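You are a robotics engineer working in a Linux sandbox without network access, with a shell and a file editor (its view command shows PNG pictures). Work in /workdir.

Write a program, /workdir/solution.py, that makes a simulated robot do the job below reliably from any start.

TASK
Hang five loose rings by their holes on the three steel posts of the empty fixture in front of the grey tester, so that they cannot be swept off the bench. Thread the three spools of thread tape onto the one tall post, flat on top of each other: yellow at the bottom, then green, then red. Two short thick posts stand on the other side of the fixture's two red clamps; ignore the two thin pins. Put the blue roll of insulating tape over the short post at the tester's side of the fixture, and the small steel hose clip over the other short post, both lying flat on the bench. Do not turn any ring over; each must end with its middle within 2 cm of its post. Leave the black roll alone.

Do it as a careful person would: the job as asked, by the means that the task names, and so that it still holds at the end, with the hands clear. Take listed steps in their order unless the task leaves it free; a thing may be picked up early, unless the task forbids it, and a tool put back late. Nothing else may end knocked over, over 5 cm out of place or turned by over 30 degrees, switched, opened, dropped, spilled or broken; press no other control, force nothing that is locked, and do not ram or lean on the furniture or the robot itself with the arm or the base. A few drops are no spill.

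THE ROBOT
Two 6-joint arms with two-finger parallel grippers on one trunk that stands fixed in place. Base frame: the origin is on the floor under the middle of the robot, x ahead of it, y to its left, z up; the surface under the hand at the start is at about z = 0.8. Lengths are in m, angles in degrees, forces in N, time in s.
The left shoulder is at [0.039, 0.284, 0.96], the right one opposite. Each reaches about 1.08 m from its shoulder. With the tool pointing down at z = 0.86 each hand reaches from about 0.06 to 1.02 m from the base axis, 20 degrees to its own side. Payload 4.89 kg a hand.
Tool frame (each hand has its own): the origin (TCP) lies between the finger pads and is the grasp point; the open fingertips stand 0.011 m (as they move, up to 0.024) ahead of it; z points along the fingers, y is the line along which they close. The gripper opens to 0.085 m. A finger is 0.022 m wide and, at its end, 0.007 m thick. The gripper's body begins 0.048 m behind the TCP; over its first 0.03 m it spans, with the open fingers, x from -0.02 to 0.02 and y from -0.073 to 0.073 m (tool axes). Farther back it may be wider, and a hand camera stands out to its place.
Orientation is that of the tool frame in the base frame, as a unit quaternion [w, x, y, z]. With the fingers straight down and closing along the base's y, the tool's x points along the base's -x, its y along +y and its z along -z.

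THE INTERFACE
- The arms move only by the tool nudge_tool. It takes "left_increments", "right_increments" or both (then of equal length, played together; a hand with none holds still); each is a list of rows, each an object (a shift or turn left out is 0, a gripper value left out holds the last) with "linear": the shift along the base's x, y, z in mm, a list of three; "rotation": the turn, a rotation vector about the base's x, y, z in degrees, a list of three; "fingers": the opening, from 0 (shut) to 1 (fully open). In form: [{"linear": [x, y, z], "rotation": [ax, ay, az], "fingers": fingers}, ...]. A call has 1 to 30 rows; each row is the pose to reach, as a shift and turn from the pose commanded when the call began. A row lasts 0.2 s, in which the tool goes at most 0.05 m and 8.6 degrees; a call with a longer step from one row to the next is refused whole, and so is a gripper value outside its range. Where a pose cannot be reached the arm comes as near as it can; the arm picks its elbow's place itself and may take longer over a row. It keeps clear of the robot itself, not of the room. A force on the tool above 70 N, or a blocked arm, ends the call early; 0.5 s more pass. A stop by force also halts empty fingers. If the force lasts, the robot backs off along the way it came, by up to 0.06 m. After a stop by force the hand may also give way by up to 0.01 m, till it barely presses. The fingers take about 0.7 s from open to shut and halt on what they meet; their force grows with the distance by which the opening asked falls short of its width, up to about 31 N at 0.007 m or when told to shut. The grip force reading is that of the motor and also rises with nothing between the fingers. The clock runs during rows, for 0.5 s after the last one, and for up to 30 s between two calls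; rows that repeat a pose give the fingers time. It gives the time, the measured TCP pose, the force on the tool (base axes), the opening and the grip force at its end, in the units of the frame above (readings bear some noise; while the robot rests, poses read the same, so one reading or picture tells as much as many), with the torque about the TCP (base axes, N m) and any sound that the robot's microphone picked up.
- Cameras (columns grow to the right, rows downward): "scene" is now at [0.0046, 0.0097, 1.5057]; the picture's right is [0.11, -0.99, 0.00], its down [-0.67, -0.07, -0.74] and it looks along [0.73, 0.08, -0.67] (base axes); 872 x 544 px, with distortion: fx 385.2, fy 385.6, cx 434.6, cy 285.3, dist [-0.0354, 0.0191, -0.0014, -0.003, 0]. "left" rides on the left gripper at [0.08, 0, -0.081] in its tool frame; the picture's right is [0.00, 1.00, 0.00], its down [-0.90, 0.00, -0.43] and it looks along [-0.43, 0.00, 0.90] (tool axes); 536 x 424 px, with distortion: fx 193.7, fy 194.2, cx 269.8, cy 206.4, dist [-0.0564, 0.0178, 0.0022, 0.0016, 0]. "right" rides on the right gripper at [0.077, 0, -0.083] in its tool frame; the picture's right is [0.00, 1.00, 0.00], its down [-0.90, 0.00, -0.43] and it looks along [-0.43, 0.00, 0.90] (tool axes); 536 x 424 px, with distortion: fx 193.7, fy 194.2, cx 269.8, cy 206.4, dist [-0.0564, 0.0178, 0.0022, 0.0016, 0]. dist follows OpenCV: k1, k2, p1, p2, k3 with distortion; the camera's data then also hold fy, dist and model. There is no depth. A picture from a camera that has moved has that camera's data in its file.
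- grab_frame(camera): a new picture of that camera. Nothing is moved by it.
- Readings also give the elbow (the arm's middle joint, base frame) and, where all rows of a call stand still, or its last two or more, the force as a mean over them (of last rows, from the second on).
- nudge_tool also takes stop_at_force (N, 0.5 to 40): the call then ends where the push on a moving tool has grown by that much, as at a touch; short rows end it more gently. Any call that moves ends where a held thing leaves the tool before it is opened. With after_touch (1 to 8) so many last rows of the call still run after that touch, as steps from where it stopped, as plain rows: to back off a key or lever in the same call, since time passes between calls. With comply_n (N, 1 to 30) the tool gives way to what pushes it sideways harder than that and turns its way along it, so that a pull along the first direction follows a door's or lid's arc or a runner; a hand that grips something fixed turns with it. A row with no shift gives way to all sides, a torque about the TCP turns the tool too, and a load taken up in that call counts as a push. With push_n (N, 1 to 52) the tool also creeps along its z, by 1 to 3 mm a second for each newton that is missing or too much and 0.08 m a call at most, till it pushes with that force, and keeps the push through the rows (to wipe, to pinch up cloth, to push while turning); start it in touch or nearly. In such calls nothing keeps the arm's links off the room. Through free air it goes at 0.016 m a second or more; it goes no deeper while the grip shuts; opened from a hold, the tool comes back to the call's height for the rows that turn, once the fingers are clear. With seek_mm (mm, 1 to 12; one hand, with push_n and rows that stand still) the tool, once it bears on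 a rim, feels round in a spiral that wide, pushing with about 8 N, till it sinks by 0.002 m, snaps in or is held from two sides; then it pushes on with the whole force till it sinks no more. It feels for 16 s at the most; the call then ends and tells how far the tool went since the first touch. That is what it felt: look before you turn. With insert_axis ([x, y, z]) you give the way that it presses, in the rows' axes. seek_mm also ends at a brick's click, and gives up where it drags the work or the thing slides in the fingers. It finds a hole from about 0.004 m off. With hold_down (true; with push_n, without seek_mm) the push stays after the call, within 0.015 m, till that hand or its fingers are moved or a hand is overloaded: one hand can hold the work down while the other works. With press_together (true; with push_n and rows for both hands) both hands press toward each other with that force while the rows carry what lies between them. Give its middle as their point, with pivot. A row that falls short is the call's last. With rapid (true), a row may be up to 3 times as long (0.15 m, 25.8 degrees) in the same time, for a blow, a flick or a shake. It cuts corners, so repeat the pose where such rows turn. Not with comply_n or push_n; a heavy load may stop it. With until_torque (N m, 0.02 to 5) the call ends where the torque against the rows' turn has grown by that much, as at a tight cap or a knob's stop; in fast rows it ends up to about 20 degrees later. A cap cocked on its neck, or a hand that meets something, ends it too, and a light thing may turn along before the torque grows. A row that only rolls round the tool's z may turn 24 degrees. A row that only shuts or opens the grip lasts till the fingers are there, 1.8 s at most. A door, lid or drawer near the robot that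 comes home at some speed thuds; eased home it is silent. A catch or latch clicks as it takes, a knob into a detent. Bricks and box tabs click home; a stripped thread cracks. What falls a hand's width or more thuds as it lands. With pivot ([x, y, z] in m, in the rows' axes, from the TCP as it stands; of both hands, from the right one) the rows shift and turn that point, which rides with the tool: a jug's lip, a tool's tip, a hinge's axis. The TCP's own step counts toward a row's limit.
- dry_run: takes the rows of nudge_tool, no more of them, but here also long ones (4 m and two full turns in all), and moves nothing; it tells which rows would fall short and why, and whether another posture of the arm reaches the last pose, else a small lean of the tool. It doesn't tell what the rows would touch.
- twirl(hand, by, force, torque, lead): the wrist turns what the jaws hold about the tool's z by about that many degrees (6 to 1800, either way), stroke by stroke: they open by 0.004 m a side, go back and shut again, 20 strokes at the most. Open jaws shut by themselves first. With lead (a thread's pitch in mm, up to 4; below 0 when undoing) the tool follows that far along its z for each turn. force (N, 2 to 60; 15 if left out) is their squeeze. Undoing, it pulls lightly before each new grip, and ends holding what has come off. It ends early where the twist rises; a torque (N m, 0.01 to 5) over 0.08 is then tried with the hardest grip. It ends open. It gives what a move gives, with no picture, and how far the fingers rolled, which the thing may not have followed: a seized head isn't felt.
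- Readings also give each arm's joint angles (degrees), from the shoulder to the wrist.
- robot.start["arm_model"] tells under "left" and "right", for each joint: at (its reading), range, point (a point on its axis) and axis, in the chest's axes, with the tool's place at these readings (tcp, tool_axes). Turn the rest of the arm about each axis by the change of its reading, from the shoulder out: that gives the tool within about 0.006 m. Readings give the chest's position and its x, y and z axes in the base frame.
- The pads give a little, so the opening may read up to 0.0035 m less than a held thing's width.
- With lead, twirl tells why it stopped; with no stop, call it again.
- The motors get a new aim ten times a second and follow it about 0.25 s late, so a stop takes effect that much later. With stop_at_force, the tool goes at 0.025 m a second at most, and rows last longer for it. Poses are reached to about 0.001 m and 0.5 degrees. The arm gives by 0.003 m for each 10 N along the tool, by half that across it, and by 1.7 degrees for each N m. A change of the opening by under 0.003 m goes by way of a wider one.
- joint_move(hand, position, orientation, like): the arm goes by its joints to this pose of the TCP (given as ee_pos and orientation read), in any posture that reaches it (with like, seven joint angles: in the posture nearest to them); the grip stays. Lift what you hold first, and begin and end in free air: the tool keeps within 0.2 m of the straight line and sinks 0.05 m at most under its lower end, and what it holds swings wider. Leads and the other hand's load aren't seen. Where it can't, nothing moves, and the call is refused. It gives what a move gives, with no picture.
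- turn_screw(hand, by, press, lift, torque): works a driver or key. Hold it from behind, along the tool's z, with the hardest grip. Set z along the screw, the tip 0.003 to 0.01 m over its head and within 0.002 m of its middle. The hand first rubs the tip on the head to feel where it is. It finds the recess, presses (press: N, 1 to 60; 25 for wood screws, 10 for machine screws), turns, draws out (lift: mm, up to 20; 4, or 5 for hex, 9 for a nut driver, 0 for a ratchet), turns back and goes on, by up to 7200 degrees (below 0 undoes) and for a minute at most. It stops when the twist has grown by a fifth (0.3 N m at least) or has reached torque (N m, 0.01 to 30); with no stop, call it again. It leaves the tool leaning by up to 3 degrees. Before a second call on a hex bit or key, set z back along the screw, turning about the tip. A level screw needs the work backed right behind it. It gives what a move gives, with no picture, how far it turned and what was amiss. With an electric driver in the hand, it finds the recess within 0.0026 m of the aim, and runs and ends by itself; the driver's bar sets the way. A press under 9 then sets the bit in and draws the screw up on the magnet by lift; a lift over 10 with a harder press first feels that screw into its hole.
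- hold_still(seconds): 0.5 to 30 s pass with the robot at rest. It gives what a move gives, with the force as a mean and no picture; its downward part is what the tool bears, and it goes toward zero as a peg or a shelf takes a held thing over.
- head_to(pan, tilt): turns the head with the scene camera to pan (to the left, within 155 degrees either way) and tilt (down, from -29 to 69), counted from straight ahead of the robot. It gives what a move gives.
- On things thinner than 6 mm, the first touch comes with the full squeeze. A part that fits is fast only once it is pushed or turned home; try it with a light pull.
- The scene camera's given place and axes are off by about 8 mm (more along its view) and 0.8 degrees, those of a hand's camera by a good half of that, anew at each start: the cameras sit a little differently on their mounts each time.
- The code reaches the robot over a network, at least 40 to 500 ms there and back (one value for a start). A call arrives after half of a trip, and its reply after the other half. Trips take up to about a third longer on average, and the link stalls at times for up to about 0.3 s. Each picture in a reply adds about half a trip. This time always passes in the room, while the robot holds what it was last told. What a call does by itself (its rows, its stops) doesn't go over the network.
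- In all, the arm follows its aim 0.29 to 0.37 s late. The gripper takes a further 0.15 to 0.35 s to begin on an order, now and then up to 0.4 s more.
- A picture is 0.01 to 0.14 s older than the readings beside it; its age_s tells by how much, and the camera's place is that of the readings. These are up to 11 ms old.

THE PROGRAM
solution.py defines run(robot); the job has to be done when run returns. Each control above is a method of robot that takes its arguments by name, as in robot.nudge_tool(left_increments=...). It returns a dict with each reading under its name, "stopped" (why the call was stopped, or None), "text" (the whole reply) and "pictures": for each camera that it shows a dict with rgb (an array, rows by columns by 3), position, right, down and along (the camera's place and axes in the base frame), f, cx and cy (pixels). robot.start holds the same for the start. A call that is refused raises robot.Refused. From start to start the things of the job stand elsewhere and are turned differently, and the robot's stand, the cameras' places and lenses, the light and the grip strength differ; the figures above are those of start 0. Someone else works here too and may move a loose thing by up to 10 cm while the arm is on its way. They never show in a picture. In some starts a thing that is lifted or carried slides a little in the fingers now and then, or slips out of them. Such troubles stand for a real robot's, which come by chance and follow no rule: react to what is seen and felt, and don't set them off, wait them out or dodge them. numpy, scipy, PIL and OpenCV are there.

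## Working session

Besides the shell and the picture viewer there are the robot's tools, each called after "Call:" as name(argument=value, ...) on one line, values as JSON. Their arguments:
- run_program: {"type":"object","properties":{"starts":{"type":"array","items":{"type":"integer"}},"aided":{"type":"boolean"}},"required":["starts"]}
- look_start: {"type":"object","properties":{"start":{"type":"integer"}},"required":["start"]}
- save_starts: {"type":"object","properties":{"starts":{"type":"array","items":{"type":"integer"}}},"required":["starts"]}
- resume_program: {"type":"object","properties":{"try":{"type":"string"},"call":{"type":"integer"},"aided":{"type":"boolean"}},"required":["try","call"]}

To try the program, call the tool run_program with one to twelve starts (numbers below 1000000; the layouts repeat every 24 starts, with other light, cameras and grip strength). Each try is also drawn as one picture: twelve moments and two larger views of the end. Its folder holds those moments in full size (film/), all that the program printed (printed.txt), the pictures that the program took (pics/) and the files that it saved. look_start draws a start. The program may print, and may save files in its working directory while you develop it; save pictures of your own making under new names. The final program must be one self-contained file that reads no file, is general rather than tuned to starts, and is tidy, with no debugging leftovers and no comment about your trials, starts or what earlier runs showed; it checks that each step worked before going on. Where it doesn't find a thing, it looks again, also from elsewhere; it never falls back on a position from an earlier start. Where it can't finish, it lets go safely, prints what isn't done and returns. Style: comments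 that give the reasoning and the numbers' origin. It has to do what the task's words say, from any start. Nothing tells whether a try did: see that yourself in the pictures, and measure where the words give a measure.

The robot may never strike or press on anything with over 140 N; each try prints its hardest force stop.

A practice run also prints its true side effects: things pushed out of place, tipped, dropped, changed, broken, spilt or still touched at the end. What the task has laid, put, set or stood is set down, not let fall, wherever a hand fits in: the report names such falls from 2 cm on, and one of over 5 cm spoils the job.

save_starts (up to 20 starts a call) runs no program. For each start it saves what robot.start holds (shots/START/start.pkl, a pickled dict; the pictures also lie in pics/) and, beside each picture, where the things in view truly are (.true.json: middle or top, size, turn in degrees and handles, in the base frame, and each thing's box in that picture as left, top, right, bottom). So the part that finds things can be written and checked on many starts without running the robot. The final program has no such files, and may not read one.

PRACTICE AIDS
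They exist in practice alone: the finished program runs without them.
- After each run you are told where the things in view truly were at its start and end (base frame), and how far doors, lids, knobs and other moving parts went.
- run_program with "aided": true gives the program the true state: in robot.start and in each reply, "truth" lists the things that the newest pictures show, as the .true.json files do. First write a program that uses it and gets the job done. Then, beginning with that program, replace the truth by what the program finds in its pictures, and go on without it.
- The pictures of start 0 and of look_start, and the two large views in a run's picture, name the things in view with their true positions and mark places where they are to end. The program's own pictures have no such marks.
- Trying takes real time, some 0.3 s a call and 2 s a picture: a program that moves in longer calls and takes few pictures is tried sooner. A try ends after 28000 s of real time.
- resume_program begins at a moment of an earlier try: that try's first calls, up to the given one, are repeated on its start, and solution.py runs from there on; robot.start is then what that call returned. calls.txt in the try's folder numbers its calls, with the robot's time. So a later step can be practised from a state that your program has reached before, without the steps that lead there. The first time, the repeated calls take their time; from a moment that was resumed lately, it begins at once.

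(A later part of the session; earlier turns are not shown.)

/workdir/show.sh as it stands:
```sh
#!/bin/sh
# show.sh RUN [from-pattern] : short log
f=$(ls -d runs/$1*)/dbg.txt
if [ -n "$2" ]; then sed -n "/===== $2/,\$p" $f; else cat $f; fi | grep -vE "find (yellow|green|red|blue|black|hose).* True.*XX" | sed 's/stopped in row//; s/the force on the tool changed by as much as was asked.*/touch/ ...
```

Call:
run_program(starts=[119,116,100,106,120,109,111,113,114,118,103,122])

```text
start 119: the program ran to its end; ended at 656 s after 180 calls; force stops 0; side effects: none; picture: runs/014_start119/film.png
truly, at the start (base frame, m): hose clip middle [0.692, -0.202, 0.804], turned -91.0 degrees; blue bench top top [0.91, 0.07, 0.8], turned -90.0 degrees; insulating tape middle [0.568, -0.288, 0.809], turned 15.0 degrees; thread tape spool middle [0.509, -0.017, 0.807], turned 139.0 degrees; thread tape spool middle [0.454, -0.149, 0.807], turned 8.0 degrees; thread tape spool middle [0.64, -0.048, 0.807], turned -90.0 degrees; loose bypass pump outlet elbow middle [0.653, 0.321, 0.851], turned to 0.0 degrees (shut 0.0, open -90.0); test front clamp lever middle [0.695, 0.05, 0.851], turned to 42.0 degrees (shut 0.0, open 42.0); insulating tape middle [0.57, 0.112, 0.809], turned -90.0 degrees; test front clamp arm middle [0.737, 0.05, 0.845], turned to 80.0 degrees (shut 0.0, open 80.0); loose switch pump outlet elbow middle [0.653, -0.414, 0.851], turned to 0.0 degrees (shut 0.0, open -90.0); long brass hose barb middle [0.646, -0.443, 0.851], turned 90.0 degrees; pressure switch pump middle [0.714, -0.341, 0.847], turned -90.0 degrees; loose bypass pump inlet elbow middle [0.777, 0.321, 0.851], turned to 0.0 degrees (shut 0.0, open -90.0);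 bypass pump middle [0.715, 0.405, 0.847], turned -90.0 degrees; loose switch pump inlet elbow middle [0.777, -0.414, 0.851], turned to 0.0 degrees (shut 0.0, open -90.0)
truly, at the end (base frame, m): hose clip middle [0.767, -0.006, 0.804], turned -94.0 degrees; blue bench top top [0.91, 0.07, 0.8], turned -90.0 degrees; insulating tape middle [0.854, -0.004, 0.809], turned 45.0 degrees; thread tape spool middle [0.789, 0.147, 0.807], turned 140.0 degrees; thread tape spool middle [0.789, 0.147, 0.822], turned 5.0 degrees; thread tape spool middle [0.791, 0.148, 0.837], turned -90.0 degrees; red pump lead middle [0.477, 0.671, 0.806]; black pump lead middle [0.483, 0.675, 0.806]; bay five front clamp lever middle [0.41, 0.812, 0.857], turned to -0.0 degrees (shut 0.0, open 42.0); long brass hose barb middle [0.646, -0.443, 0.851], turned 90.0 degrees; bay five pump connector middle [0.59, 0.649, 0.807], turned -13.0 degrees; loose switch pump outlet elbow middle [0.653, -0.414, 0.851], turned to 0.0 degrees (shut 0.0, open -90.0); bay five front clamp arm middle [0.437, 0.812, 0.824], turned to 0.0 degrees (shut 0.0, open 80.0); pressure switch pump middle [0.492, 0.842, 0.847], turned 90.0 degrees; loose bypass pump outlet elbow middle [0.653, 0.321, 0.851], turned to 0.0 degrees (shut 0.0, open -90.0); bay five rear clamp lever middle [0.574, 0.812, 0.857], turned to -0.0 degrees (shut 0.0, open 42.0)
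truly, parts that move: loose bypass pump outlet elbow turns from 0 (shut) to -90 (open) degrees: 0 at the start, 0 to 0 on the way, 0 at the end; test front clamp lever turns from 0 (shut) to 42 (open) degrees: 42 at the start, 42 to 42 on the way, 42 at the end; test front clamp arm turns from 0 (shut) to 80 (open) degrees: 80 at the start, 80 to 80 on the way, 80 at the end; loose switch pump outlet elbow turns from 0 (shut) to -90 (open) degrees: 0 at the start, 0 to 0 on the way, 0 at the end; loose bypass pump inlet elbow turns from 0 (shut) to -90 (open) degrees: 0 at the start, 0 to 0 on the way, 0 at the end; loose switch pump inlet elbow turns from 0 (shut) to -90 (open) degrees: 0 at the start, 0 to 0 on the way, 0 at the end; test rear clamp arm turns from 0 (shut) to 80 (open) degrees: 80 at the start, 80 to 80 on the way, 80 at the end; test rear clamp lever turns from 0 (shut) to 42 (open) degrees: 42 at the start, 42 to 42 on the way, 42 at the end
All five rings hang on their posts.

start 116: the program ran to its end; ended at 609 s after 186 calls; force stops 0; side effects: none; picture: runs/014_start116/film.png
truly, at the start (base frame, m): hose clip middle [0.602, -0.16, 0.804], turned -71.0 degrees; blue bench top top [0.86, 0.02, 0.8], turned -90.0 degrees; insulating tape middle [0.413, -0.238, 0.809], turned 163.0 degrees; thread tape spool middle [0.423, 0.032, 0.807], turned -157.0 degrees; thread tape spool middle [0.347, -0.112, 0.807], turned 18.0 degrees; thread tape spool middle [0.498, 0.0, 0.807], turned -90.0 degrees; pressure switch pump middle [0.664, -0.391, 0.847], turned -90.0 degrees; loose bypass pump outlet elbow middle [0.603, 0.271, 0.851], turned to 0.0 degrees (shut 0.0, open -90.0); loose switch pump outlet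 elbow middle [0.603, -0.464, 0.851], turned to 0.0 degrees (shut 0.0, open -90.0); insulating tape middle [0.428, 0.16, 0.809], turned -90.0 degrees; test front clamp lever middle [0.645, 0.0, 0.851], turned to 42.0 degrees (shut 0.0, open 42.0); red pump lead middle [0.739, -0.303, 0.806]; black pump lead middle [0.742, -0.297, 0.806]; long brass hose barb middle [0.596, -0.493, 0.851], turned 90.0 degrees; test front clamp arm middle [0.687, 0.0, 0.845], turned to 80.0 degrees (shut 0.0, open 80.0); loose switch pump inlet elbow middle [0.727, -0.464, 0.851], turned to 0.0 degrees (shut 0.0, open -90.0)
truly, at the end (base frame, m): hose clip middle [0.716, -0.056, 0.804], turned -100.0 degrees; blue bench top top [0.86, 0.02, 0.8], turned -90.0 degrees; insulating tape middle [0.804, -0.053, 0.809], turned -166.0 degrees; thread tape spool middle [0.739, 0.098, 0.807], turned -164.0 degrees; thread tape spool middle [0.74, 0.097, 0.822], turned 18.0 degrees; thread tape spool middle [0.74, 0.097, 0.837], turned -89.0 degrees; red pump lead middle [0.427, 0.621, 0.806]; black pump lead middle [0.433, 0.625, 0.806]; bay five front clamp lever middle [0.36, 0.761, 0.857], turned to -0.0 degrees (shut 0.0, open 42.0); long brass hose barb middle [0.596, -0.493, 0.851], turned 90.0 degrees; loose switch pump outlet elbow middle [0.603, -0.464, 0.851], turned to 0.0 degrees (shut 0.0, open -90.0); bay five pump connector middle [0.54, 0.599, 0.807], turned -13.0 degrees; bay five front clamp arm middle [0.388, 0.761, 0.824], turned to 0.0 degrees (shut 0.0, open 80.0); pressure switch pump middle [0.442, 0.792, 0.847], turned 90.0 degrees; bay five rear clamp lever middle [0.524, 0.761, 0.857], turned to -0.0 degrees (shut 0.0, open 42.0); bay five rear clamp arm middle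 [0.497, 0.761, 0.824], turned to 0.0 degrees (shut 0.0, open 80.0)
truly, parts that move: loose bypass pump outlet elbow turns from 0 (shut) to -90 (open) degrees: 0 at the start, 0 to 0 on the way, 0 at the end; loose switch pump outlet elbow turns from 0 (shut) to -90 (open) degrees: 0 at the start, 0 to 0 on the way, 0 at the end; test front clamp lever turns from 0 (shut) to 42 (open) degrees: 42 at the start, 42 to 42 on the way, 42 at the end; test front clamp arm turns from 0 (shut) to 80 (open) degrees: 80 at the start, 80 to 80 on the way, 80 at the end; loose switch pump inlet elbow turns from 0 (shut) to -90 (open) degrees: 0 at the start, 0 to 0 on the way, 0 at the end; loose bypass pump inlet elbow turns from 0 (shut) to -90 (open) degrees: 0 at the start, 0 to 0 on the way, 0 at the end; test rear clamp arm turns from 0 (shut) to 80 (open) degrees: 80 at the start, 80 to 80 on the way, 80 at the end; test rear clamp lever turns from 0 (shut) to 42 (open) degrees: 42 at the start, 42 to 42 on the way, 42 at the end
All five rings hang on their posts.

start 100: the program ran to its end; ended at 660 s after 187 calls; force stops 0; side effects: none; picture: runs/014_start100/film.png
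truly, at the start (base frame, m): hose clip middle [0.615, 0.021, 0.804], turned -102.0 degrees; blue bench top top [0.86, 0.12, 0.8], turned -90.0 degrees; insulating tape middle [0.437, 0.005, 0.809], turned 148.0 degrees; thread tape spool middle [0.512, 0.18, 0.807], turned -152.0 degrees; thread tape spool middle [0.544, 0.05, 0.807], turned -90.0 degrees; thread tape spool middle [0.634, 0.1, 0.807], turned -90.0 degrees; loose bypass pump outlet elbow middle [0.603, 0.371, 0.851], turned to 0.0 degrees (shut 0.0, open -90.0); bypass pump middle [0.665, 0.455, 0.847], turned -90.0 degrees; loose bypass pump inlet elbow middle [0.727, 0.371, 0.851], turned to 0.0 degrees (shut 0.0, open -90.0); insulating tape middle [0.564, 0.26, 0.809], turned -90.0 degrees; pressure switch pump middle [0.664, -0.291, 0.847], turned -90.0 degrees; loose switch pump outlet elbow middle [0.603, -0.364, 0.851], turned to 0.0 degrees (shut 0.0, open -90.0); long brass hose barb middle [0.596, -0.393, 0.851], turned 90.0 degrees; red pump lead middle [0.739, -0.203, 0.806]; black pump lead middle [0.742, -0.197, 0.806]; loose bypass pump connector middle [0.773, 0.408, 0.807], turned -86.0 degrees
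truly, at the end (base frame, m): hose clip middle [0.717, 0.045, 0.804], turned -100.0 degrees; blue bench top top [0.86, 0.12, 0.8], turned -90.0 degrees; insulating tape middle [0.803, 0.047, 0.809], turned 178.0 degrees; thread tape spool middle [0.74, 0.197, 0.807], turned -153.0 degrees; thread tape spool middle [0.74, 0.196, 0.822], turned -88.0 degrees; thread tape spool middle [0.742, 0.196, 0.837], turned -92.0 degrees; red pump lead middle [0.427, 0.721, 0.806]; long brass hose barb middle [0.596, -0.393, 0.851], turned 90.0 degrees; black pump lead middle [0.433, 0.725, 0.806]; loose bypass pump outlet elbow middle [0.603, 0.371, 0.851], turned to 0.0 degrees (shut 0.0, open -90.0); loose switch pump outlet elbow middle [0.603, -0.364, 0.851], turned to 0.0 degrees (shut 0.0, open -90.0); bay five pump connector middle [0.54, 0.699, 0.807], turned -13.0 degrees; bypass pump middle [0.665, 0.455, 0.847], turned -90.0 degrees
truly, parts that move: loose bypass pump outlet elbow turns from 0 (shut) to -90 (open) degrees: 0 at the start, 0 to 0 on the way, 0 at the end; loose bypass pump inlet elbow turns from 0 (shut) to -90 (open) degrees: 0 at the start, 0 to 0 on the way, 0 at the end; loose switch pump outlet elbow turns from 0 (shut) to -90 (open) degrees: 0 at the start, 0 to 0 on the way, 0 at the end; test front clamp lever turns from 0 (shut) to 42 (open) degrees: 42 at the start, 42 to 42 on the way, 42 at the end; test front clamp arm turns from 0 (shut) to 80 (open) degrees: 80 at the start, 80 to 80 on the way, 80 at the end; test rear clamp arm turns from 0 (shut) to 80 (open) degrees: 80 at the start, 80 to 80 on the way, 80 at the end; test rear clamp lever turns from 0 (shut) to 42 (open) degrees: 42 at the start, 42 to 42 on the way, 42 at the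 end; pump run switch turns from -18 (shut) to 18 (open) degrees: -18 at the start, -18 to -18 on the way, -18 at the end
All five rings hang on their posts.

start 106: the program ran to its end; ended at 672 s after 205 calls; force stops 0; side effects: none; picture: runs/014_start106/film.png
truly, at the start (base frame, m): hose clip middle [0.563, -0.122, 0.804], turned -90.0 degrees; blue bench top top [0.96, 0.02, 0.8], turned -90.0 degrees; insulating tape middle [0.502, -0.269, 0.809], turned 148.0 degrees; thread tape spool middle [0.478, 0.031, 0.807], turned 172.0 degrees; thread tape spool middle [0.442, -0.056, 0.807], turned 77.0 degrees; thread tape spool middle [0.552, 0.0, 0.807], turned -90.0 degrees; insulating tape middle [0.482, 0.16, 0.809], turned -90.0 degrees; pressure switch pump middle [0.764, -0.391, 0.847], turned -90.0 degrees; loose switch pump outlet elbow middle [0.703, -0.464, 0.851], turned to 0.0 degrees (shut 0.0, open -90.0); loose bypass pump outlet elbow middle [0.703, 0.271, 0.851], turned to 0.0 degrees (shut 0.0, open -90.0); long brass hose barb middle [0.696, -0.493, 0.851], turned 90.0 degrees; red pump lead middle [0.839, -0.303, 0.806]; black pump lead middle [0.842, -0.297, 0.806]; loose switch pump inlet elbow middle [0.827, -0.464, 0.851], turned to 0.0 degrees (shut 0.0, open -90.0); long brass hose barb middle [0.834, -0.493, 0.851], turned 90.0 degrees; bypass pump middle [0.765, 0.355, 0.847], turned -90.0 degrees
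truly, at the end (base frame, m): hose clip middle [0.817, -0.055, 0.804], turned -99.0 degrees; blue bench top top [0.96, 0.02, 0.8], turned -90.0 degrees; insulating tape middle [0.904, -0.053, 0.809], turned 178.0 degrees; thread tape spool middle [0.839, 0.097, 0.807], turned -171.0 degrees; thread tape spool middle [0.841, 0.098, 0.822], turned 77.0 degrees; thread tape spool middle [0.841, 0.099, 0.837], turned -89.0 degrees; red pump lead middle [0.527, 0.621, 0.806]; bay five front clamp lever middle [0.46, 0.761, 0.857], turned to -0.0 degrees (shut 0.0, open 42.0); black pump lead middle [0.533, 0.625, 0.806]; bay five front clamp arm middle [0.488, 0.761, 0.824], turned to 0.0 degrees (shut 0.0, open 80.0); pressure switch pump middle [0.542, 0.792, 0.847], turned 90.0 degrees; bay five pump connector middle [0.64, 0.599, 0.807], turned -13.0 degrees; long brass hose barb middle [0.696, -0.493, 0.851], turned 90.0 degrees; loose switch pump outlet elbow middle [0.703, -0.464, 0.851], turned to 0.0 degrees (shut 0.0, open -90.0); bay five rear clamp lever middle [0.624, 0.761, 0.857], turned to -0.0 degrees (shut 0.0, open 42.0); bay five rear clamp arm middle [0.597, 0.761, 0.824], turned to 0.0 degrees (shut 0.0, open 80.0)
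truly, parts that move: loose switch pump outlet elbow turns from 0 (shut) to -90 (open) degrees: 0 at the start, 0 to 0 on the way, 0 at the end; loose bypass pump outlet elbow turns from 0 (shut) to -90 (open) degrees: 0 at the start, 0 to 0 on the way, 0 at the end; loose switch pump inlet elbow turns from 0 (shut) to -90 (open) degrees: 0 at the start, 0 to 0 on the way, 0 at the end; test front clamp lever turns from 0 (shut) to 42 (open) degrees: 42 at the start, 42 to 42 on the way, 42 at the end; loose bypass pump inlet elbow turns from 0 (shut) to -90 (open) degrees: 0 at the start, 0 to 0 on the way, 0 at the end; test front clamp arm turns from 0 (shut) to 80 (open) degrees: 80 at the start, 80 to 80 on the way, 80 at the end; test rear clamp arm turns from 0 (shut) to 80 (open) degrees: 80 at the start, 80 to 80 on the way, 80 at the end; test rear clamp lever turns from 0 (shut) to 42 (open) degrees: 42 at the start, 42 to 42 on the way, 42 at the end
Trouble: the yellow spool left the fingers.
Trouble: the hose clip left the fingers.
All five rings hang on their posts.

start 120: the program ran to its end; ended at 563 s after 171 calls; force stops 0; side effects: none; picture: runs/014_start120/film.png
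truly, at the start (base frame, m): hose clip middle [0.695, -0.126, 0.804], turned 37.0 degrees; blue bench top top [0.96, 0.07, 0.8], turned -90.0 degrees; insulating tape middle [0.521, -0.113, 0.809], turned 59.0 degrees; thread tape spool middle [0.634, 0.164, 0.807], turned 113.0 degrees; thread tape spool middle [0.701, -0.034, 0.807], turned -154.0 degrees; thread tape spool middle [0.717, 0.077, 0.807], turned 125.0 degrees; loose bypass pump outlet elbow middle [0.703, 0.321, 0.851], turned to 0.0 degrees (shut 0.0, open -90.0); insulating tape middle [0.62, 0.243, 0.809], turned -90.0 degrees; bypass pump middle [0.765, 0.405, 0.847], turned -90.0 degrees; test front clamp lever middle [0.745, 0.05, 0.851], turned to 42.0 degrees (shut 0.0, open 42.0); loose bypass pump inlet elbow middle [0.827, 0.321, 0.851], turned to 0.0 degrees (shut 0.0, open -90.0); loose switch pump outlet elbow middle [0.703, -0.414, 0.851], turned to 0.0 degrees (shut 0.0, open -90.0); test front clamp arm middle [0.787, 0.05, 0.845], turned to 80.0 degrees (shut 0.0, open 80.0); long brass hose barb middle [0.696, -0.443, 0.851], turned 90.0 degrees; pressure switch pump middle [0.764, -0.341, 0.847], turned -90.0 degrees; loose bypass pump connector middle [0.873, 0.358, 0.807], turned -86.0 degrees
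truly, at the end (base frame, m): hose clip middle [0.817, -0.005, 0.804], turned -99.0 degrees; blue bench top top [0.96, 0.07, 0.8], turned -90.0 degrees; insulating tape middle [0.895, -0.009, 0.809], turned 73.0 degrees; thread tape spool middle [0.839, 0.147, 0.807], turned 117.0 degrees; thread tape spool middle [0.839, 0.147, 0.822], turned -153.0 degrees; thread tape spool middle [0.84, 0.147, 0.837], turned 127.0 degrees; red pump lead middle [0.527, 0.671, 0.806]; black pump lead middle [0.533, 0.675, 0.806]; bay five front clamp arm middle [0.488, 0.811, 0.824], turned to 0.0 degrees (shut 0.0, open 80.0); long brass hose barb middle [0.696, -0.443, 0.851], turned 90.0 degrees; bay five pump connector middle [0.64, 0.649, 0.807], turned -13.0 degrees; loose switch pump outlet elbow middle [0.703, -0.414, 0.851], turned to 0.0 degrees (shut 0.0, open -90.0)
truly, parts that move: loose bypass pump outlet elbow turns from 0 (shut) to -90 (open) degrees: 0 at the start, 0 to 0 on the way, 0 at the end; test front clamp lever turns from 0 (shut) to 42 (open) degrees: 42 at the start, 42 to 42 on the way, 42 at the end; loose bypass pump inlet elbow turns from 0 (shut) to -90 (open) degrees: 0 at the start, 0 to 0 on the way, 0 at the end; loose switch pump outlet elbow turns from 0 (shut) to -90 (open) degrees: 0 at the start, 0 to 0 on the way, 0 at the end; test front clamp arm turns from 0 (shut) to 80 (open) degrees: 80 at the start, 80 to 80 on the way, 80 at the end; test rear clamp arm turns from 0 (shut) to 80 (open) degrees: 80 at the start, 80 to 80 on the way, 80 at the end; test rear clamp lever turns from 0 (shut) to 42 (open) degrees: 42 at the start, 42 to 42 on the way, 42 at the end; pump run switch turns from -18 (shut) to 18 (open) degrees: -18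 at the start, -18 to -18 on the way, -18 at the end
Trouble: the blue roll left the fingers.
All five rings hang on their posts.

start 109: the program ran to its end; ended at 601 s after 181 calls; force stops 0; side effects: none; picture: runs/014_start109/film.png
truly, at the start (base frame, m): hose clip middle [0.65, 0.056, 0.804], turned 92.0 degrees; blue bench top top [0.86, 0.12, 0.8], turned -90.0 degrees; insulating tape middle [0.547, -0.004, 0.809], turned -133.0 degrees; thread tape spool middle [0.421, 0.286, 0.807], turned 154.0 degrees; thread tape spool middle [0.429, 0.167, 0.807], turned 13.0 degrees; thread tape spool middle [0.569, 0.268, 0.807], turned -26.0 degrees; loose bypass pump outlet elbow middle [0.603, 0.371, 0.851], turned to 0.0 degrees (shut 0.0, open -90.0); bypass pump middle [0.665, 0.455, 0.847], turned -90.0 degrees; loose bypass pump inlet elbow middle [0.727, 0.371, 0.851], turned to 0.0 degrees (shut 0.0, open -90.0); insulating tape middle [0.52, 0.383, 0.809], turned -90.0 degrees; loose bypass pump connector middle [0.773, 0.408, 0.807], turned -86.0 degrees; pressure switch pump middle [0.664, -0.291, 0.847], turned -90.0 degrees; red pump lead middle [0.739, 0.532, 0.806]; black pump lead middle [0.742, 0.538, 0.806]; loose switch pump outlet elbow middle [0.603, -0.364, 0.851], turned to 0.0 degrees (shut 0.0, open -90.0); long brass hose barb middle [0.596, -0.393, 0.851], turned 90.0 degrees
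truly, at the end (base frame, m): hose clip middle [0.717, 0.044, 0.804], turned -100.0 degrees; blue bench top top [0.86, 0.12, 0.8], turned -90.0 degrees; insulating tape middle [0.804, 0.047, 0.809], turned -103.0 degrees; thread tape spool middle [0.74, 0.198, 0.807], turned 153.0 degrees; thread tape spool middle [0.74, 0.197, 0.822], turned 12.0 degrees; thread tape spool middle [0.739, 0.197, 0.837], turned -26.0 degrees; insulating tape middle [0.52, 0.383, 0.809], turned -90.0 degrees; red pump lead middle [0.427, 0.721, 0.806]; long brass hose barb middle [0.596, -0.393, 0.851], turned 90.0 degrees; black pump lead middle [0.433, 0.725, 0.806]; loose bypass pump outlet elbow middle [0.603, 0.371, 0.851], turned to 0.0 degrees (shut 0.0, open -90.0); loose switch pump outlet elbow middle [0.603, -0.364, 0.851], turned to 0.0 degrees (shut 0.0, open -90.0); bay five pump connector middle [0.54, 0.699, 0.807], turned -13.0 degrees; bypass pump middle [0.665, 0.455, 0.847], turned -90.0 degrees; bay five front clamp lever middle [0.36, 0.861, 0.857], turned to -0.0 degrees (shut 0.0, open 42.0)
truly, parts that move: loose bypass pump outlet elbow turns from 0 (shut) to -90 (open) degrees: 0 at the start, 0 to 0 on the way, 0 at the end; loose bypass pump inlet elbow turns from 0 (shut) to -90 (open) degrees: 0 at the start, 0 to 0 on the way, 0 at the end; loose switch pump outlet elbow turns from 0 (shut) to -90 (open) degrees: 0 at the start, 0 to 0 on the way, 0 at the end; test front clamp lever turns from 0 (shut) to 42 (open) degrees: 42 at the start, 42 to 42 on the way, 42 at the end; test front clamp arm turns from 0 (shut) to 80 (open) degrees: 80 at the start, 80 to 80 on the way, 80 at the end; test rear clamp arm turns from 0 (shut) to 80 (open) degrees: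 80 at the start, 80 to 80 on the way, 80 at the end; test rear clamp lever turns from 0 (shut) to 42 (open) degrees: 42 at the start, 42 to 42 on the way, 42 at the end; vent button slides from 0 (shut) to 2 (open) mm: -0 at the start, -0 to -0 on the way, -0 at the end
All five rings hang on their posts.

start 111: the program ran to its end; ended at 628 s after 178 calls; force stops 0; side effects: none; picture: runs/014_start111/film.png
truly, at the start (base frame, m): hose clip middle [0.586, 0.025, 0.804], turned 140.0 degrees; blue bench top top [0.86, 0.07, 0.8], turned -90.0 degrees; insulating tape middle [0.494, -0.087, 0.809], turned 23.0 degrees; thread tape spool middle [0.437, 0.217, 0.807], turned 64.0 degrees; thread tape spool middle [0.394, 0.112, 0.807], turned -92.0 degrees; thread tape spool middle [0.58, 0.165, 0.807], turned -114.0 degrees; loose bypass pump inlet elbow middle [0.727, 0.321, 0.851], turned to 0.0 degrees (shut 0.0, open -90.0); bypass pump middle [0.665, 0.405, 0.847], turned -90.0 degrees; loose bypass pump outlet elbow middle [0.603, 0.321, 0.851], turned to 0.0 degrees (shut 0.0, open -90.0); loose bypass pump connector middle [0.773, 0.358, 0.807], turned -86.0 degrees; red pump lead middle [0.739, 0.482, 0.806]; black pump lead middle [0.742, 0.488, 0.806]; pressure switch pump middle [0.664, -0.341, 0.847], turned -90.0 degrees; insulating tape middle [0.52, 0.347, 0.809], turned -90.0 degrees; pliers middle [0.844, 0.449, 0.808], turned -94.0 degrees; black pump lead middle [0.742, -0.247, 0.806]
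truly, at the end (base frame, m): hose clip middle [0.713, -0.004, 0.804], turned 160.0 degrees; blue bench top top [0.86, 0.07, 0.8], turned -90.0 degrees; insulating tape middle [0.804, -0.003, 0.809], turned 52.0 degrees; thread tape spool middle [0.74, 0.148, 0.807], turned 64.0 degrees; thread tape spool middle [0.74, 0.147, 0.822], turned -90.0 degrees; thread tape spool middle [0.739, 0.148, 0.837], turned -114.0 degrees; red pump lead middle [0.427, 0.671, 0.806]; black pump lead middle [0.433, 0.675, 0.806]; long brass hose barb middle [0.596, -0.443, 0.851], turned 90.0 degrees; loose switch pump outlet elbow middle [0.603, -0.414, 0.851], turned to 0.0 degrees (shut 0.0, open -90.0); bay five pump connector middle [0.54, 0.649, 0.807], turned -13.0 degrees; insulating tape middle [0.52, 0.347, 0.809], turned -90.0 degrees; loose bypass pump outlet elbow middle [0.603, 0.321, 0.851], turned to 0.0 degrees (shut 0.0, open -90.0); pressure switch pump middle [0.442, 0.842, 0.847], turned 90.0 degrees; bay five rear clamp lever middle [0.524, 0.811, 0.857], turned to -0.0 degrees (shut 0.0, open 42.0); bypass pump middle [0.665, 0.405, 0.847], turned -90.0 degrees
truly, parts that move: loose bypass pump inlet elbow turns from 0 (shut) to -90 (open) degrees: 0 at the start, 0 to 0 on the way, 0 at the end; loose bypass pump outlet elbow turns from 0 (shut) to -90 (open) degrees: 0 at the start, 0 to 0 on the way, 0 at the end; test front clamp lever turns from 0 (shut) to 42 (open) degrees: 42 at the start, 42 to 42 on the way, 42 at the end; test front clamp arm turns from 0 (shut) to 80 (open) degrees: 80 at the start, 80 to 80 on the way, 80 at the end; loose switch pump outlet elbow turns from 0 (shut) to -90 (open) degrees: 0 at the start, 0 to 0 on the way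, 0 at the end; test rear clamp arm turns from 0 (shut) to 80 (open) degrees: 80 at the start, 80 to 80 on the way, 80 at the end; test rear clamp lever turns from 0 (shut) to 42 (open) degrees: 42 at the start, 42 to 42 on the way, 42 at the end; pump run switch turns from -18 (shut) to 18 (open) degrees: -18 at the start, -18 to -18 on the way, -18 at the end
All five rings hang on their posts.

start 113: the program ran to its end; ended at 585 s after 187 calls; force stops 0; side effects: none; picture: runs/014_start113/film.png
truly, at the start (base frame, m): hose clip middle [0.762, -0.062, 0.804], turned -22.0 degrees; blue bench top top [0.96, 0.07, 0.8], turned -90.0 degrees; insulating tape middle [0.641, -0.182, 0.809], turned 167.0 degrees; thread tape spool middle [0.494, 0.095, 0.807], turned -125.0 degrees; thread tape spool middle [0.614, -0.076, 0.807], turned 109.0 degrees; thread tape spool middle [0.69, -0.007, 0.807], turned -90.0 degrees; loose bypass pump outlet elbow middle [0.703, 0.321, 0.851], turned to 0.0 degrees (shut 0.0, open -90.0); insulating tape middle [0.62, 0.153, 0.809], turned -90.0 degrees; bypass pump middle [0.765, 0.405, 0.847], turned -90.0 degrees; loose bypass pump inlet elbow middle [0.827, 0.321, 0.851], turned to 0.0 degrees (shut 0.0, open -90.0); test front clamp lever middle [0.745, 0.05, 0.851], turned to 42.0 degrees (shut 0.0, open 42.0); loose switch pump outlet elbow middle [0.703, -0.414, 0.851], turned to 0.0 degrees (shut 0.0, open -90.0); long brass hose barb middle [0.696, -0.443, 0.851], turned 90.0 degrees; pressure switch pump middle [0.764, -0.341, 0.847], turned -90.0 degrees; loose bypass pump connector middle [0.873, 0.358, 0.807], turned -86.0 degrees; test front clamp arm middle [0.787, 0.05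, 0.845], turned to 80.0 degrees (shut 0.0, open 80.0)
truly, at the end (base frame, m): hose clip middle [0.817, -0.006, 0.804], turned -100.0 degrees; blue bench top top [0.96, 0.07, 0.8], turned -90.0 degrees; insulating tape middle [0.903, -0.003, 0.809], turned -169.0 degrees; thread tape spool middle [0.839, 0.147, 0.807], turned -124.0 degrees; thread tape spool middle [0.84, 0.147, 0.822], turned 110.0 degrees; thread tape spool middle [0.84, 0.148, 0.837], turned -90.0 degrees; red pump lead middle [0.527, 0.671, 0.806]; black pump lead middle [0.533, 0.675, 0.806]; bay five front clamp lever middle [0.46, 0.811, 0.857], turned to -0.0 degrees (shut 0.0, open 42.0); bay five front clamp arm middle [0.488, 0.811, 0.824], turned to 0.0 degrees (shut 0.0, open 80.0); long brass hose barb middle [0.696, -0.443, 0.851], turned 90.0 degrees; bay five pump connector middle [0.64, 0.649, 0.807], turned -13.0 degrees; loose switch pump outlet elbow middle [0.703, -0.414, 0.851], turned to 0.0 degrees (shut 0.0, open -90.0)
truly, parts that move: loose bypass pump outlet elbow turns from 0 (shut) to -90 (open) degrees: 0 at the start, 0 to 0 on the way, 0 at the end; loose bypass pump inlet elbow turns from 0 (shut) to -90 (open) degrees: 0 at the start, 0 to 0 on the way, 0 at the end; test front clamp lever turns from 0 (shut) to 42 (open) degrees: 42 at the start, 42 to 42 on the way, 42 at the end; loose switch pump outlet elbow turns from 0 (shut) to -90 (open) degrees: 0 at the start, 0 to 0 on the way, 0 at the end; test front clamp arm turns from 0 (shut) to 80 (open) degrees: 80 at the start, 80 to 80 on the way, 80 at the end; test rear clamp arm turns from 0 (shut) to 80 (open) degrees: 80 at the start, 80 to 80 on the way, 80 at the end; test rear clamp lever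 turns from 0 (shut) to 42 (open) degrees: 42 at the start, 42 to 42 on the way, 42 at the end; pump run switch turns from -18 (shut) to 18 (open) degrees: -18 at the start, -18 to -18 on the way, -18 at the end
Trouble: the blue roll is no longer between the fingers.
All five rings hang on their posts.

start 114: the program ran to its end; ended at 716 s after 223 calls; force stops 0; side effects: none; picture: runs/014_start114/film.png
truly, at the start (base frame, m): hose clip middle [0.617, -0.128, 0.804], turned -8.0 degrees; blue bench top top [0.91, 0.02, 0.8], turned -90.0 degrees; insulating tape middle [0.545, -0.139, 0.809], turned 112.0 degrees; thread tape spool middle [0.507, 0.143, 0.807], turned 24.0 degrees; thread tape spool middle [0.496, -0.021, 0.807], turned -97.0 degrees; thread tape spool middle [0.624, 0.046, 0.807], turned -13.0 degrees; loose bypass pump outlet elbow middle [0.653, 0.271, 0.851], turned to 0.0 degrees (shut 0.0, open -90.0); pressure switch pump middle [0.714, -0.391, 0.847], turned -90.0 degrees; loose switch pump outlet elbow middle [0.653, -0.464, 0.851], turned to 0.0 degrees (shut 0.0, open -90.0); insulating tape middle [0.57, 0.268, 0.809], turned -90.0 degrees; long brass hose barb middle [0.646, -0.493, 0.851], turned 90.0 degrees; bypass pump middle [0.715, 0.355, 0.847], turned -90.0 degrees; loose bypass pump inlet elbow middle [0.777, 0.271, 0.851], turned to 0.0 degrees (shut 0.0, open -90.0); loose switch pump inlet elbow middle [0.777, -0.464, 0.851], turned to 0.0 degrees (shut 0.0, open -90.0); red pump lead middle [0.789, -0.303, 0.806]; black pump lead middle [0.792, -0.297, 0.806]
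truly, at the end (base frame, m): hose clip middle [0.767, -0.055, 0.804], turned -100.0 degrees; blue bench top top [0.91, 0.02, 0.8], turned -90.0 degrees; insulating tape middle [0.853, -0.053, 0.809], turned 139.0 degrees; thread tape spool middle [0.79, 0.097, 0.807], turned 22.0 degrees; thread tape spool middle [0.788, 0.096, 0.822], turned -97.0 degrees; thread tape spool middle [0.79, 0.096, 0.837], turned -13.0 degrees; red pump lead middle [0.477, 0.621, 0.806]; black pump lead middle [0.483, 0.625, 0.806]; bay five front clamp lever middle [0.41, 0.761, 0.857], turned to -0.0 degrees (shut 0.0, open 42.0); bay five front clamp arm middle [0.438, 0.761, 0.824], turned to 0.0 degrees (shut 0.0, open 80.0); long brass hose barb middle [0.646, -0.493, 0.851], turned 90.0 degrees; bay five pump connector middle [0.59, 0.599, 0.807], turned -13.0 degrees; loose switch pump outlet elbow middle [0.653, -0.464, 0.851], turned to 0.0 degrees (shut 0.0, open -90.0); pressure switch pump middle [0.492, 0.792, 0.847], turned 90.0 degrees; bay five rear clamp lever middle [0.574, 0.761, 0.857], turned to -0.0 degrees (shut 0.0, open 42.0); bay five rear clamp arm middle [0.547, 0.761, 0.824], turned to 0.0 degrees (shut 0.0, open 80.0)
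truly, parts that move: loose bypass pump outlet elbow turns from 0 (shut) to -90 (open) degrees: 0 at the start, 0 to 0 on the way, 0 at the end; loose switch pump outlet elbow turns from 0 (shut) to -90 (open) degrees: 0 at the start, 0 to 0 on the way, 0 at the end; loose bypass pump inlet elbow turns from 0 (shut) to -90 (open) degrees: 0 at the start, 0 to 0 on the way, 0 at the end; loose switch pump inlet elbow turns from 0 (shut) to -90 (open) degrees: 0 at the start, 0 to 0 on the way, 0 at the end; test front clamp lever turns from 0 (shut) to 42 (open) degrees: 42 at the start, 42 to 42 on the way, 42 at the end; test front clamp arm turns from 0 (shut) to 80 (open) degrees: 80 at the start, 80 to 80 on the way, 80 at the end; test rear clamp arm turns from 0 (shut) to 80 (open) degrees: 80 at the start, 80 to 80 on the way, 80 at the end; test rear clamp lever turns from 0 (shut) to 42 (open) degrees: 42 at the start, 42 to 42 on the way, 42 at the end
All five rings hang on their posts.

start 118: the program ran to its end; ended at 618 s after 189 calls; force stops 0; side effects: none; picture: runs/014_start118/film.png
truly, at the start (base frame, m): hose clip middle [0.637, -0.17, 0.804], turned -122.0 degrees; blue bench top top [0.91, 0.07, 0.8], turned -90.0 degrees; insulating tape middle [0.499, -0.193, 0.809], turned 130.0 degrees; thread tape spool middle [0.437, 0.036, 0.807], turned -25.0 degrees; thread tape spool middle [0.433, -0.068, 0.807], turned 1.0 degrees; thread tape spool middle [0.628, 0.0, 0.807], turned 133.0 degrees; loose switch pump outlet elbow middle [0.653, -0.414, 0.851], turned to 0.0 degrees (shut 0.0, open -90.0); pressure switch pump middle [0.714, -0.341, 0.847], turned -90.0 degrees; long brass hose barb middle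 [0.646, -0.443, 0.851], turned 90.0 degrees; insulating tape middle [0.57, 0.136, 0.809], turned -90.0 degrees; loose bypass pump outlet elbow middle [0.653, 0.321, 0.851], turned to 0.0 degrees (shut 0.0, open -90.0); loose switch pump inlet elbow middle [0.777, -0.414, 0.851], turned to 0.0 degrees (shut 0.0, open -90.0); test front clamp lever middle [0.695, 0.05, 0.851], turned to 42.0 degrees (shut 0.0, open 42.0); long brass hose barb middle [0.784, -0.443, 0.851], turned 90.0 degrees; red pump lead middle [0.789, -0.253, 0.806]; black pump lead middle [0.792, -0.247, 0.806]
truly, at the end (base frame, m): hose clip middle [0.767, -0.005, 0.804], turned -99.0 degrees; blue bench top top [0.91, 0.07, 0.8], turned -90.0 degrees; insulating tape middle [0.854, -0.003, 0.809], turned 161.0 degrees; thread tape spool middle [0.788, 0.147, 0.807], turned -28.0 degrees; thread tape spool middle [0.79, 0.147, 0.822], turned 1.0 degrees; thread tape spool middle [0.79, 0.147, 0.837], turned 136.0 degrees; red pump lead middle [0.477, 0.671, 0.806]; black pump lead middle [0.483, 0.675, 0.806]; bay five front clamp lever middle [0.41, 0.811, 0.857], turned to -0.0 degrees (shut 0.0, open 42.0); long brass hose barb middle [0.646, -0.443, 0.851], turned 90.0 degrees; bay five pump connector middle [0.59, 0.649, 0.807], turned -13.0 degrees; loose switch pump outlet elbow middle [0.653, -0.414, 0.851], turned to 0.0 degrees (shut 0.0, open -90.0); bay five front clamp arm middle [0.438, 0.811, 0.824], turned to 0.0 degrees (shut 0.0, open 80.0); pressure switch pump middle [0.492, 0.842, 0.847], turned 90.0 degrees; loose bypass pump outlet elbow middle [0.653, 0.321, 0.851], turned to 0.0 degrees (shut 0.0, open -90.0); bay five rear clamp lever middle [0.574, 0.811, 0.857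], turned to -0.0 degrees (shut 0.0, open 42.0)
truly, parts that move: loose switch pump outlet elbow turns from 0 (shut) to -90 (open) degrees: 0 at the start, 0 to 0 on the way, 0 at the end; loose bypass pump outlet elbow turns from 0 (shut) to -90 (open) degrees: 0 at the start, 0 to 0 on the way, 0 at the end; loose switch pump inlet elbow turns from 0 (shut) to -90 (open) degrees: 0 at the start, 0 to 0 on the way, 0 at the end; test front clamp lever turns from 0 (shut) to 42 (open) degrees: 42 at the start, 42 to 42 on the way, 42 at the end; test front clamp arm turns from 0 (shut) to 80 (open) degrees: 80 at the start, 80 to 80 on the way, 80 at the end; loose bypass pump inlet elbow turns from 0 (shut) to -90 (open) degrees: 0 at the start, 0 to 0 on the way, 0 at the end; test rear clamp arm turns from 0 (shut) to 80 (open) degrees: 80 at the start, 80 to 80 on the way, 80 at the end; test rear clamp lever turns from 0 (shut) to 42 (open) degrees: 42 at the start, 42 to 42 on the way, 42 at the end
Trouble: the green spool is no longer between the fingers.
All five rings hang on their posts.

start 103: the program ran to its end; ended at 711 s after 214 calls; force stops 0; side effects: none; picture: runs/014_start103/film.png
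truly, at the start (base frame, m): hose clip middle [0.514, -0.072, 0.804], turned -90.0 degrees; blue bench top top [0.91, 0.07, 0.8], turned -90.0 degrees; insulating tape middle [0.414, -0.153, 0.809], turned 104.0 degrees; thread tape spool middle [0.412, 0.081, 0.807], turned 79.0 degrees; thread tape spool middle [0.43, -0.009, 0.807], turned -170.0 degrees; thread tape spool middle [0.613, 0.027, 0.807], turned 80.0 degrees; insulating tape middle [0.433, 0.21, 0.809], turned -90.0 degrees; loose bypass pump outlet elbow middle [0.653, 0.321, 0.851], turned to 0.0 degrees (shut 0.0, open -90.0); bypass pump middle [0.715, 0.405, 0.847], turned -90.0 degrees; pressure switch pump middle [0.714, -0.341, 0.847], turned -90.0 degrees; test front clamp lever middle [0.695, 0.05, 0.851], turned to 42.0 degrees (shut 0.0, open 42.0); loose bypass pump inlet elbow middle [0.777, 0.321, 0.851], turned to 0.0 degrees (shut 0.0, open -90.0); loose switch pump outlet elbow middle [0.653, -0.414, 0.851], turned to 0.0 degrees (shut 0.0, open -90.0); test front clamp arm middle [0.737, 0.05, 0.845], turned to 80.0 degrees (shut 0.0, open 80.0); long brass hose barb middle [0.646, -0.443, 0.851], turned 90.0 degrees; red pump lead middle [0.789, -0.253, 0.806]
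truly, at the end (base frame, m): hose clip middle [0.767, -0.006, 0.804], turned -91.0 degrees; blue bench top top [0.91, 0.07, 0.8], turned -90.0 degrees; insulating tape middle [0.853, -0.004, 0.809], turned 133.0 degrees; thread tape spool middle [0.79, 0.148, 0.807], turned 78.0 degrees; thread tape spool middle [0.789, 0.148, 0.822], turned -178.0 degrees; thread tape spool middle [0.79, 0.148, 0.837], turned 83.0 degrees; red pump lead middle [0.477, 0.671, 0.806]; black pump lead middle [0.483, 0.675, 0.806]; bay five front clamp lever middle [0.41, 0.812, 0.857], turned to -0.0 degrees (shut 0.0, open 42.0); long brass hose barb middle [0.646, -0.443, 0.851], turned 90.0 degrees; bay five pump connector middle [0.59, 0.649, 0.807], turned -13.0 degrees; loose switch pump outlet elbow middle [0.653, -0.414, 0.851], turned to 0.0 degrees (shut 0.0, open -90.0); bay five front clamp arm middle [0.437, 0.812, 0.824], turned to 0.0 degrees (shut 0.0, open 80.0); pressure switch pump middle [0.492, 0.842, 0.847], turned 90.0 degrees; insulating tape middle [0.433, 0.21, 0.809], turned -90.0 degrees; loose bypass pump outlet elbow middle [0.653, 0.321, 0.851], turned to 0.0 degrees (shut 0.0, open -90.0)
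truly, parts that move: loose bypass pump outlet elbow turns from 0 (shut) to -90 (open) degrees: 0 at the start, 0 to 0 on the way, 0 at the end; test front clamp lever turns from 0 (shut) to 42 (open) degrees: 42 at the start, 42 to 42 on the way, 42 at the end; loose bypass pump inlet elbow turns from 0 (shut) to -90 (open) degrees: 0 at the start, 0 to 0 on the way, 0 at the end; loose switch pump outlet elbow turns from 0 (shut) to -90 (open) degrees: 0 at the start, 0 to 0 on the way, 0 at the end; test front clamp arm turns from 0 (shut) to 80 (open) degrees: 80 at the start, 80 to 80 on the way, 80 at the end; test rear clamp arm turns from 0 (shut) to 80 (open) degrees: 80 at the start, 80 to 80 on the way, 80 at the end; test rear clamp lever turns from 0 (shut) to 42 (open) degrees: 42 at the start, 42 to 42 on the way, 42 at the end; pump run switch turns from -18 (shut) to 18 (open) degrees: -18 at the start, -18 to -18 on the way, -18 at the end
Trouble: the green spool left the fingers.
Trouble: the red spool is no longer between the fingers.
Trouble: the blue roll left the fingers.
All five rings hang on their posts.

start 122: the program ran to its end; ended at 715 s after 216 calls; force stops 0; side effects: none; picture: runs/014_start122/film.png
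truly, at the start (base frame, m): hose clip middle [0.635, -0.148, 0.804], turned -36.0 degrees; blue bench top top [0.91, 0.12, 0.8], turned -90.0 degrees; insulating tape middle [0.549, -0.114, 0.809], turned 128.0 degrees; thread tape spool middle [0.508, 0.097, 0.807], turned -125.0 degrees; thread tape spool middle [0.442, -0.065, 0.807], turned -73.0 degrees; thread tape spool middle [0.645, -0.003, 0.807], turned -139.0 degrees; pressure switch pump middle [0.714, -0.291, 0.847], turned -90.0 degrees; insulating tape middle [0.57, 0.184, 0.809], turned -90.0 degrees; loose switch pump outlet elbow middle [0.653, -0.364, 0.851], turned to 0.0 degrees (shut 0.0, open -90.0); test front clamp lever middle [0.695, 0.1, 0.851], turned to 42.0 degrees (shut 0.0, open 42.0); long brass hose barb middle [0.646, -0.393, 0.851], turned 90.0 degrees; loose switch pump inlet elbow middle [0.777, -0.364, 0.851], turned to 0.0 degrees (shut 0.0, open -90.0); loose bypass pump outlet elbow middle [0.653, 0.371, 0.851], turned to 0.0 degrees (shut 0.0, open -90.0); red pump lead middle [0.789, -0.203, 0.806]; black pump lead middle [0.792, -0.197, 0.806]; test front clamp arm middle [0.737, 0.1, 0.845], turned to 80.0 degrees (shut 0.0, open 80.0)
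truly, at the end (base frame, m): hose clip middle [0.767, 0.045, 0.804], turned -99.0 degrees; blue bench top top [0.91, 0.12, 0.8], turned -90.0 degrees; insulating tape middle [0.854, 0.047, 0.809], turned 150.0 degrees; thread tape spool middle [0.789, 0.197, 0.807], turned -119.0 degrees; thread tape spool middle [0.789, 0.197, 0.822], turned -88.0 degrees; thread tape spool middle [0.79, 0.198, 0.837], turned -147.0 degrees; red pump lead middle [0.477, 0.721, 0.806]; black pump lead middle [0.483, 0.725, 0.806]; long brass hose barb middle [0.646, -0.393, 0.851], turned 90.0 degrees; loose bypass pump outlet elbow middle [0.653, 0.371, 0.851], turned to 0.0 degrees (shut 0.0, open -90.0); loose switch pump outlet elbow middle [0.653, -0.364, 0.851], turned to 0.0 degrees (shut 0.0, open -90.0); bay five pump connector middle [0.59, 0.699, 0.807], turned -13.0 degrees; bay five front clamp lever middle [0.41, 0.861, 0.857], turned to -0.0 degrees (shut 0.0, open 42.0)
truly, parts that move: loose switch pump outlet elbow turns from 0 (shut) to -90 (open) degrees: 0 at the start, 0 to 0 on the way, 0 at the end; test front clamp lever turns from 0 (shut) to 42 (open) degrees: 42 at the start, 42 to 42 on the way, 42 at the end; loose switch pump inlet elbow turns from 0 (shut) to -90 (open) degrees: 0 at the start, 0 to 0 on the way, 0 at the end; loose bypass pump outlet elbow turns from 0 (shut) to -90 (open) degrees: 0 at the start, 0 to 0 on the way, 0 at the end; test front clamp arm turns from 0 (shut) to 80 (open) degrees: 80 at the start, 80 to 80 on the way, 80 at the end; loose bypass pump inlet elbow turns from 0 (shut) to -90 (open) degrees: 0 at the start, 0 to 0 on the way, 0 at the end; test rear clamp arm turns from 0 (shut) to 80 (open) degrees: 80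 at the start, 80 to 80 on the way, 80 at the end; test rear clamp lever turns from 0 (shut) to 42 (open) degrees: 42 at the start, 42 to 42 on the way, 42 at the end
Trouble: the yellow spool left the fingers.
Trouble: the green spool left the fingers.
Trouble: the red spool left the fingers.
All five rings hang on their posts.
```

View /workdir/runs/014_start122/film.png

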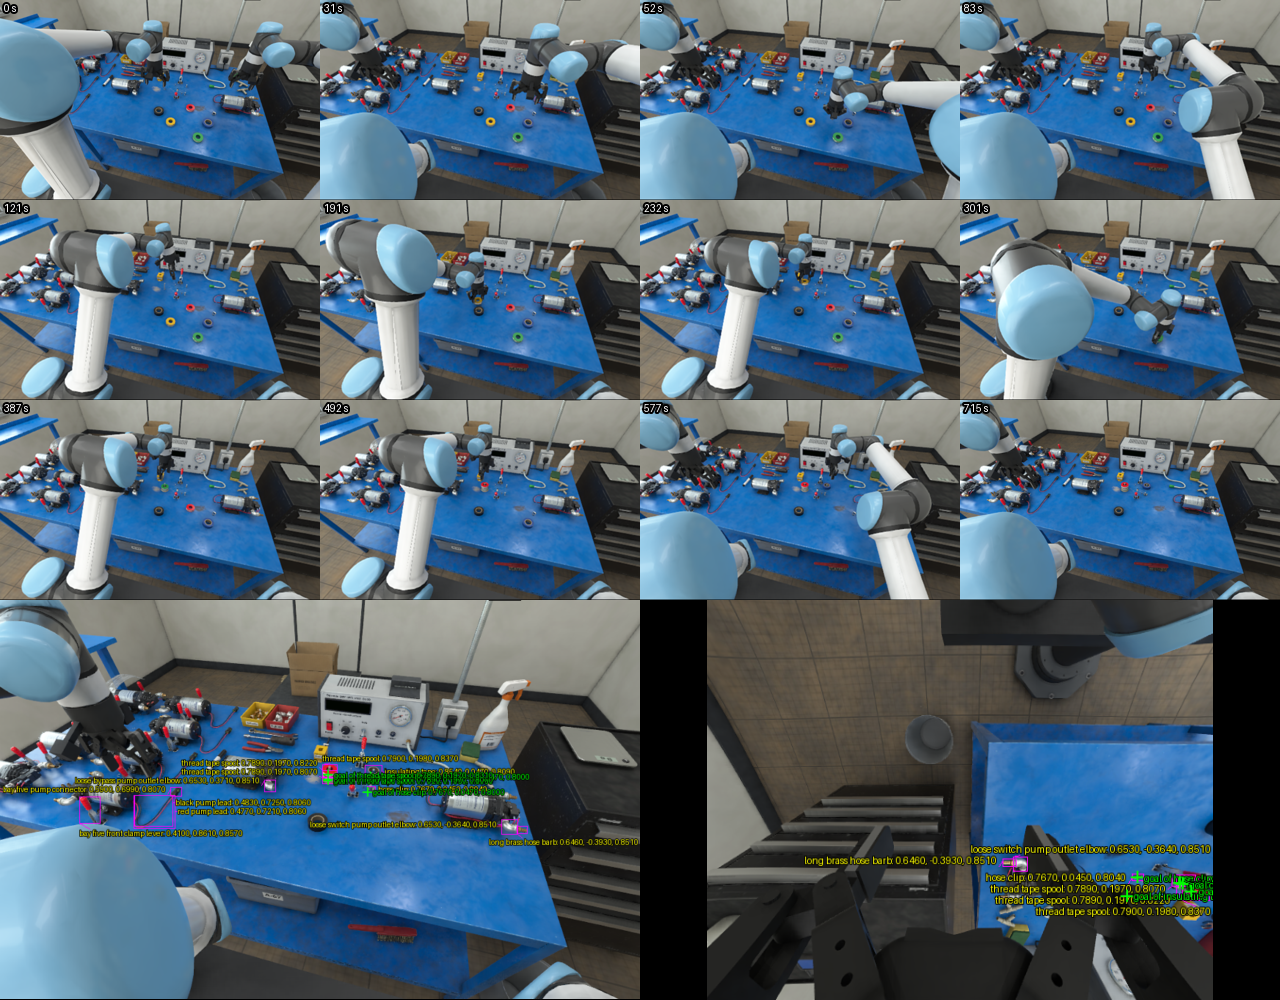

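```bash
cd /workdir && ./show.sh 014_start114 yellow | grep -vE "^ *[0-9]+ +[0-9]+ +find (black)" | grep -E "=====|plan|TROUBLE|INSPECT|let go|DRAW|seek|picked|stop" | cut -c1-170
```

```text
 446  259 ===== yellow spool
 447  259 plan yellow spool left [   0.507    0.143    0.822 -140.       0.   ] room 10 w 54 back 0 True
 478  304 plan yellow spool left [   0.507    0.143    0.822 -140.       0.   ] room 10 w 54 back 0 True
 487  314 picked gap 0.0516 held [0.5 0.  7.3] F0.97
 517  344   stop left [0.7897 0.0973 0.8224] [0.5, 0.0, 0.3] 0.0516  25 (left hand): touch
 517  344 let go off by [0.2 0.  0.4]
 535  366 INSPECT yellow spool True [ 0.2 -0.3 -0.3] tilt 1.3 share 0.85
 535  366 ===== green spool
 535  366 plan green spool left [   0.496   -0.02     0.822 -150.       0.   ] room 10 w 54 back 0 True
 554  386 plan green spool left [   0.496   -0.02     0.822 -150.       0.   ] room 10 w 54 back 0 True
 563  396 picked gap 0.0538 held [ 0.5 -0.   6.7] F0.99
 597  426   stop left [0.7894 0.0966 0.8368] [-0.9, -0.4, 0.5] 0.0538  20 (left hand): touch
 597  426 let go off by [ 0.5 -0.4  0.4]
 614  449 INSPECT green spool True [-1.4 -1.4 -0.6] tilt 0.8 share 0.88
 614  449 ===== red spool
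 615  449 plan red spool left [   0.624    0.046    0.822 -100.       0.   ] room 10 w 54 back 0 True
 624  462 plan red spool left [   0.624    0.046    0.822 -100.       0.   ] room 10 w 54 back 0 True
 631  472 picked gap 0.0539 held [-0.4  0.   6.8] F0.97
 648  493   stop left [0.7904 0.0977 0.8518] [0.1, -0.5, 0.8] 0.0539  14 (left hand): touch
 648  493 let go off by [0.4 0.1 0.3]
 665  513 INSPECT red spool True [ 0.4 -1.4 -0.8] tilt 0.4 share 0.93
 665  513 ===== blue roll
 665  513 plan blue roll right [ 0.57  -0.043  0.82   0.     0.   ] room 10 w 62 back 0 True
 680  533 plan blue roll right [ 0.57  -0.043  0.82   0.     0.   ] room 10 w 62 back 0 True
 688  545 picked gap 0.0607 held [0.2 0.  2.2] F1.00
 709  569   stop right [ 0.8529 -0.0532  0.8212] [0.0, -0.1, 0.6] 0.0607  26 (right hand): touch
 709  569 let go off by [-0.5  0.1  0.3]
 724  586 INSPECT blue roll True [-0.4  0.  -0.1] tilt 0.8 share 1.00
 724  586 ===== hose clip
 724  586 plan hose clip right [  0.611  -0.13    0.826 180.      0.   ] room 10 w 19 back 0 True
 735  602 plan hose clip right [  0.61   -0.128   0.826 172.      0.   ] room 10 w 19 back 0 True
 742  611 picked gap 0.0186 held [ 3.9 -0.  18.2] F1.00
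 761  629   stop right [ 0.7662 -0.0487  0.8301] [0.7, -0.1, -0.5] 0.0181  23 (right hand): touch
 769  637   stop right [ 0.7667 -0.0481  0.8261] [0.4, -1.2, -0.1] 0.0181  3 (right hand): it sank and bears again, or is held from two sides; the com
 769  637   seek [ 0.7656 -0.0525  0.808 ]
 769  637 let go off by [0.3 0.2 0.4]
 781  656 INSPECT hose clip True [ 0.4  0.2 -0.4] tilt 0.3 share 0.93
 781  656 ===== red spool
 794  676 INSPECT red spool True [ 0.4 -1.2 -1. ] tilt 0.3 share 0.93
 794  676 ===== blue roll
 808  695 INSPECT blue roll True [-0.4 -0.2  0.2] tilt 0.3 share 1.00
 808  695 ===== hose clip
 817  709 INSPECT hose clip True [ 0.5  0.2 -0. ] tilt 5.6 share 0.89
```

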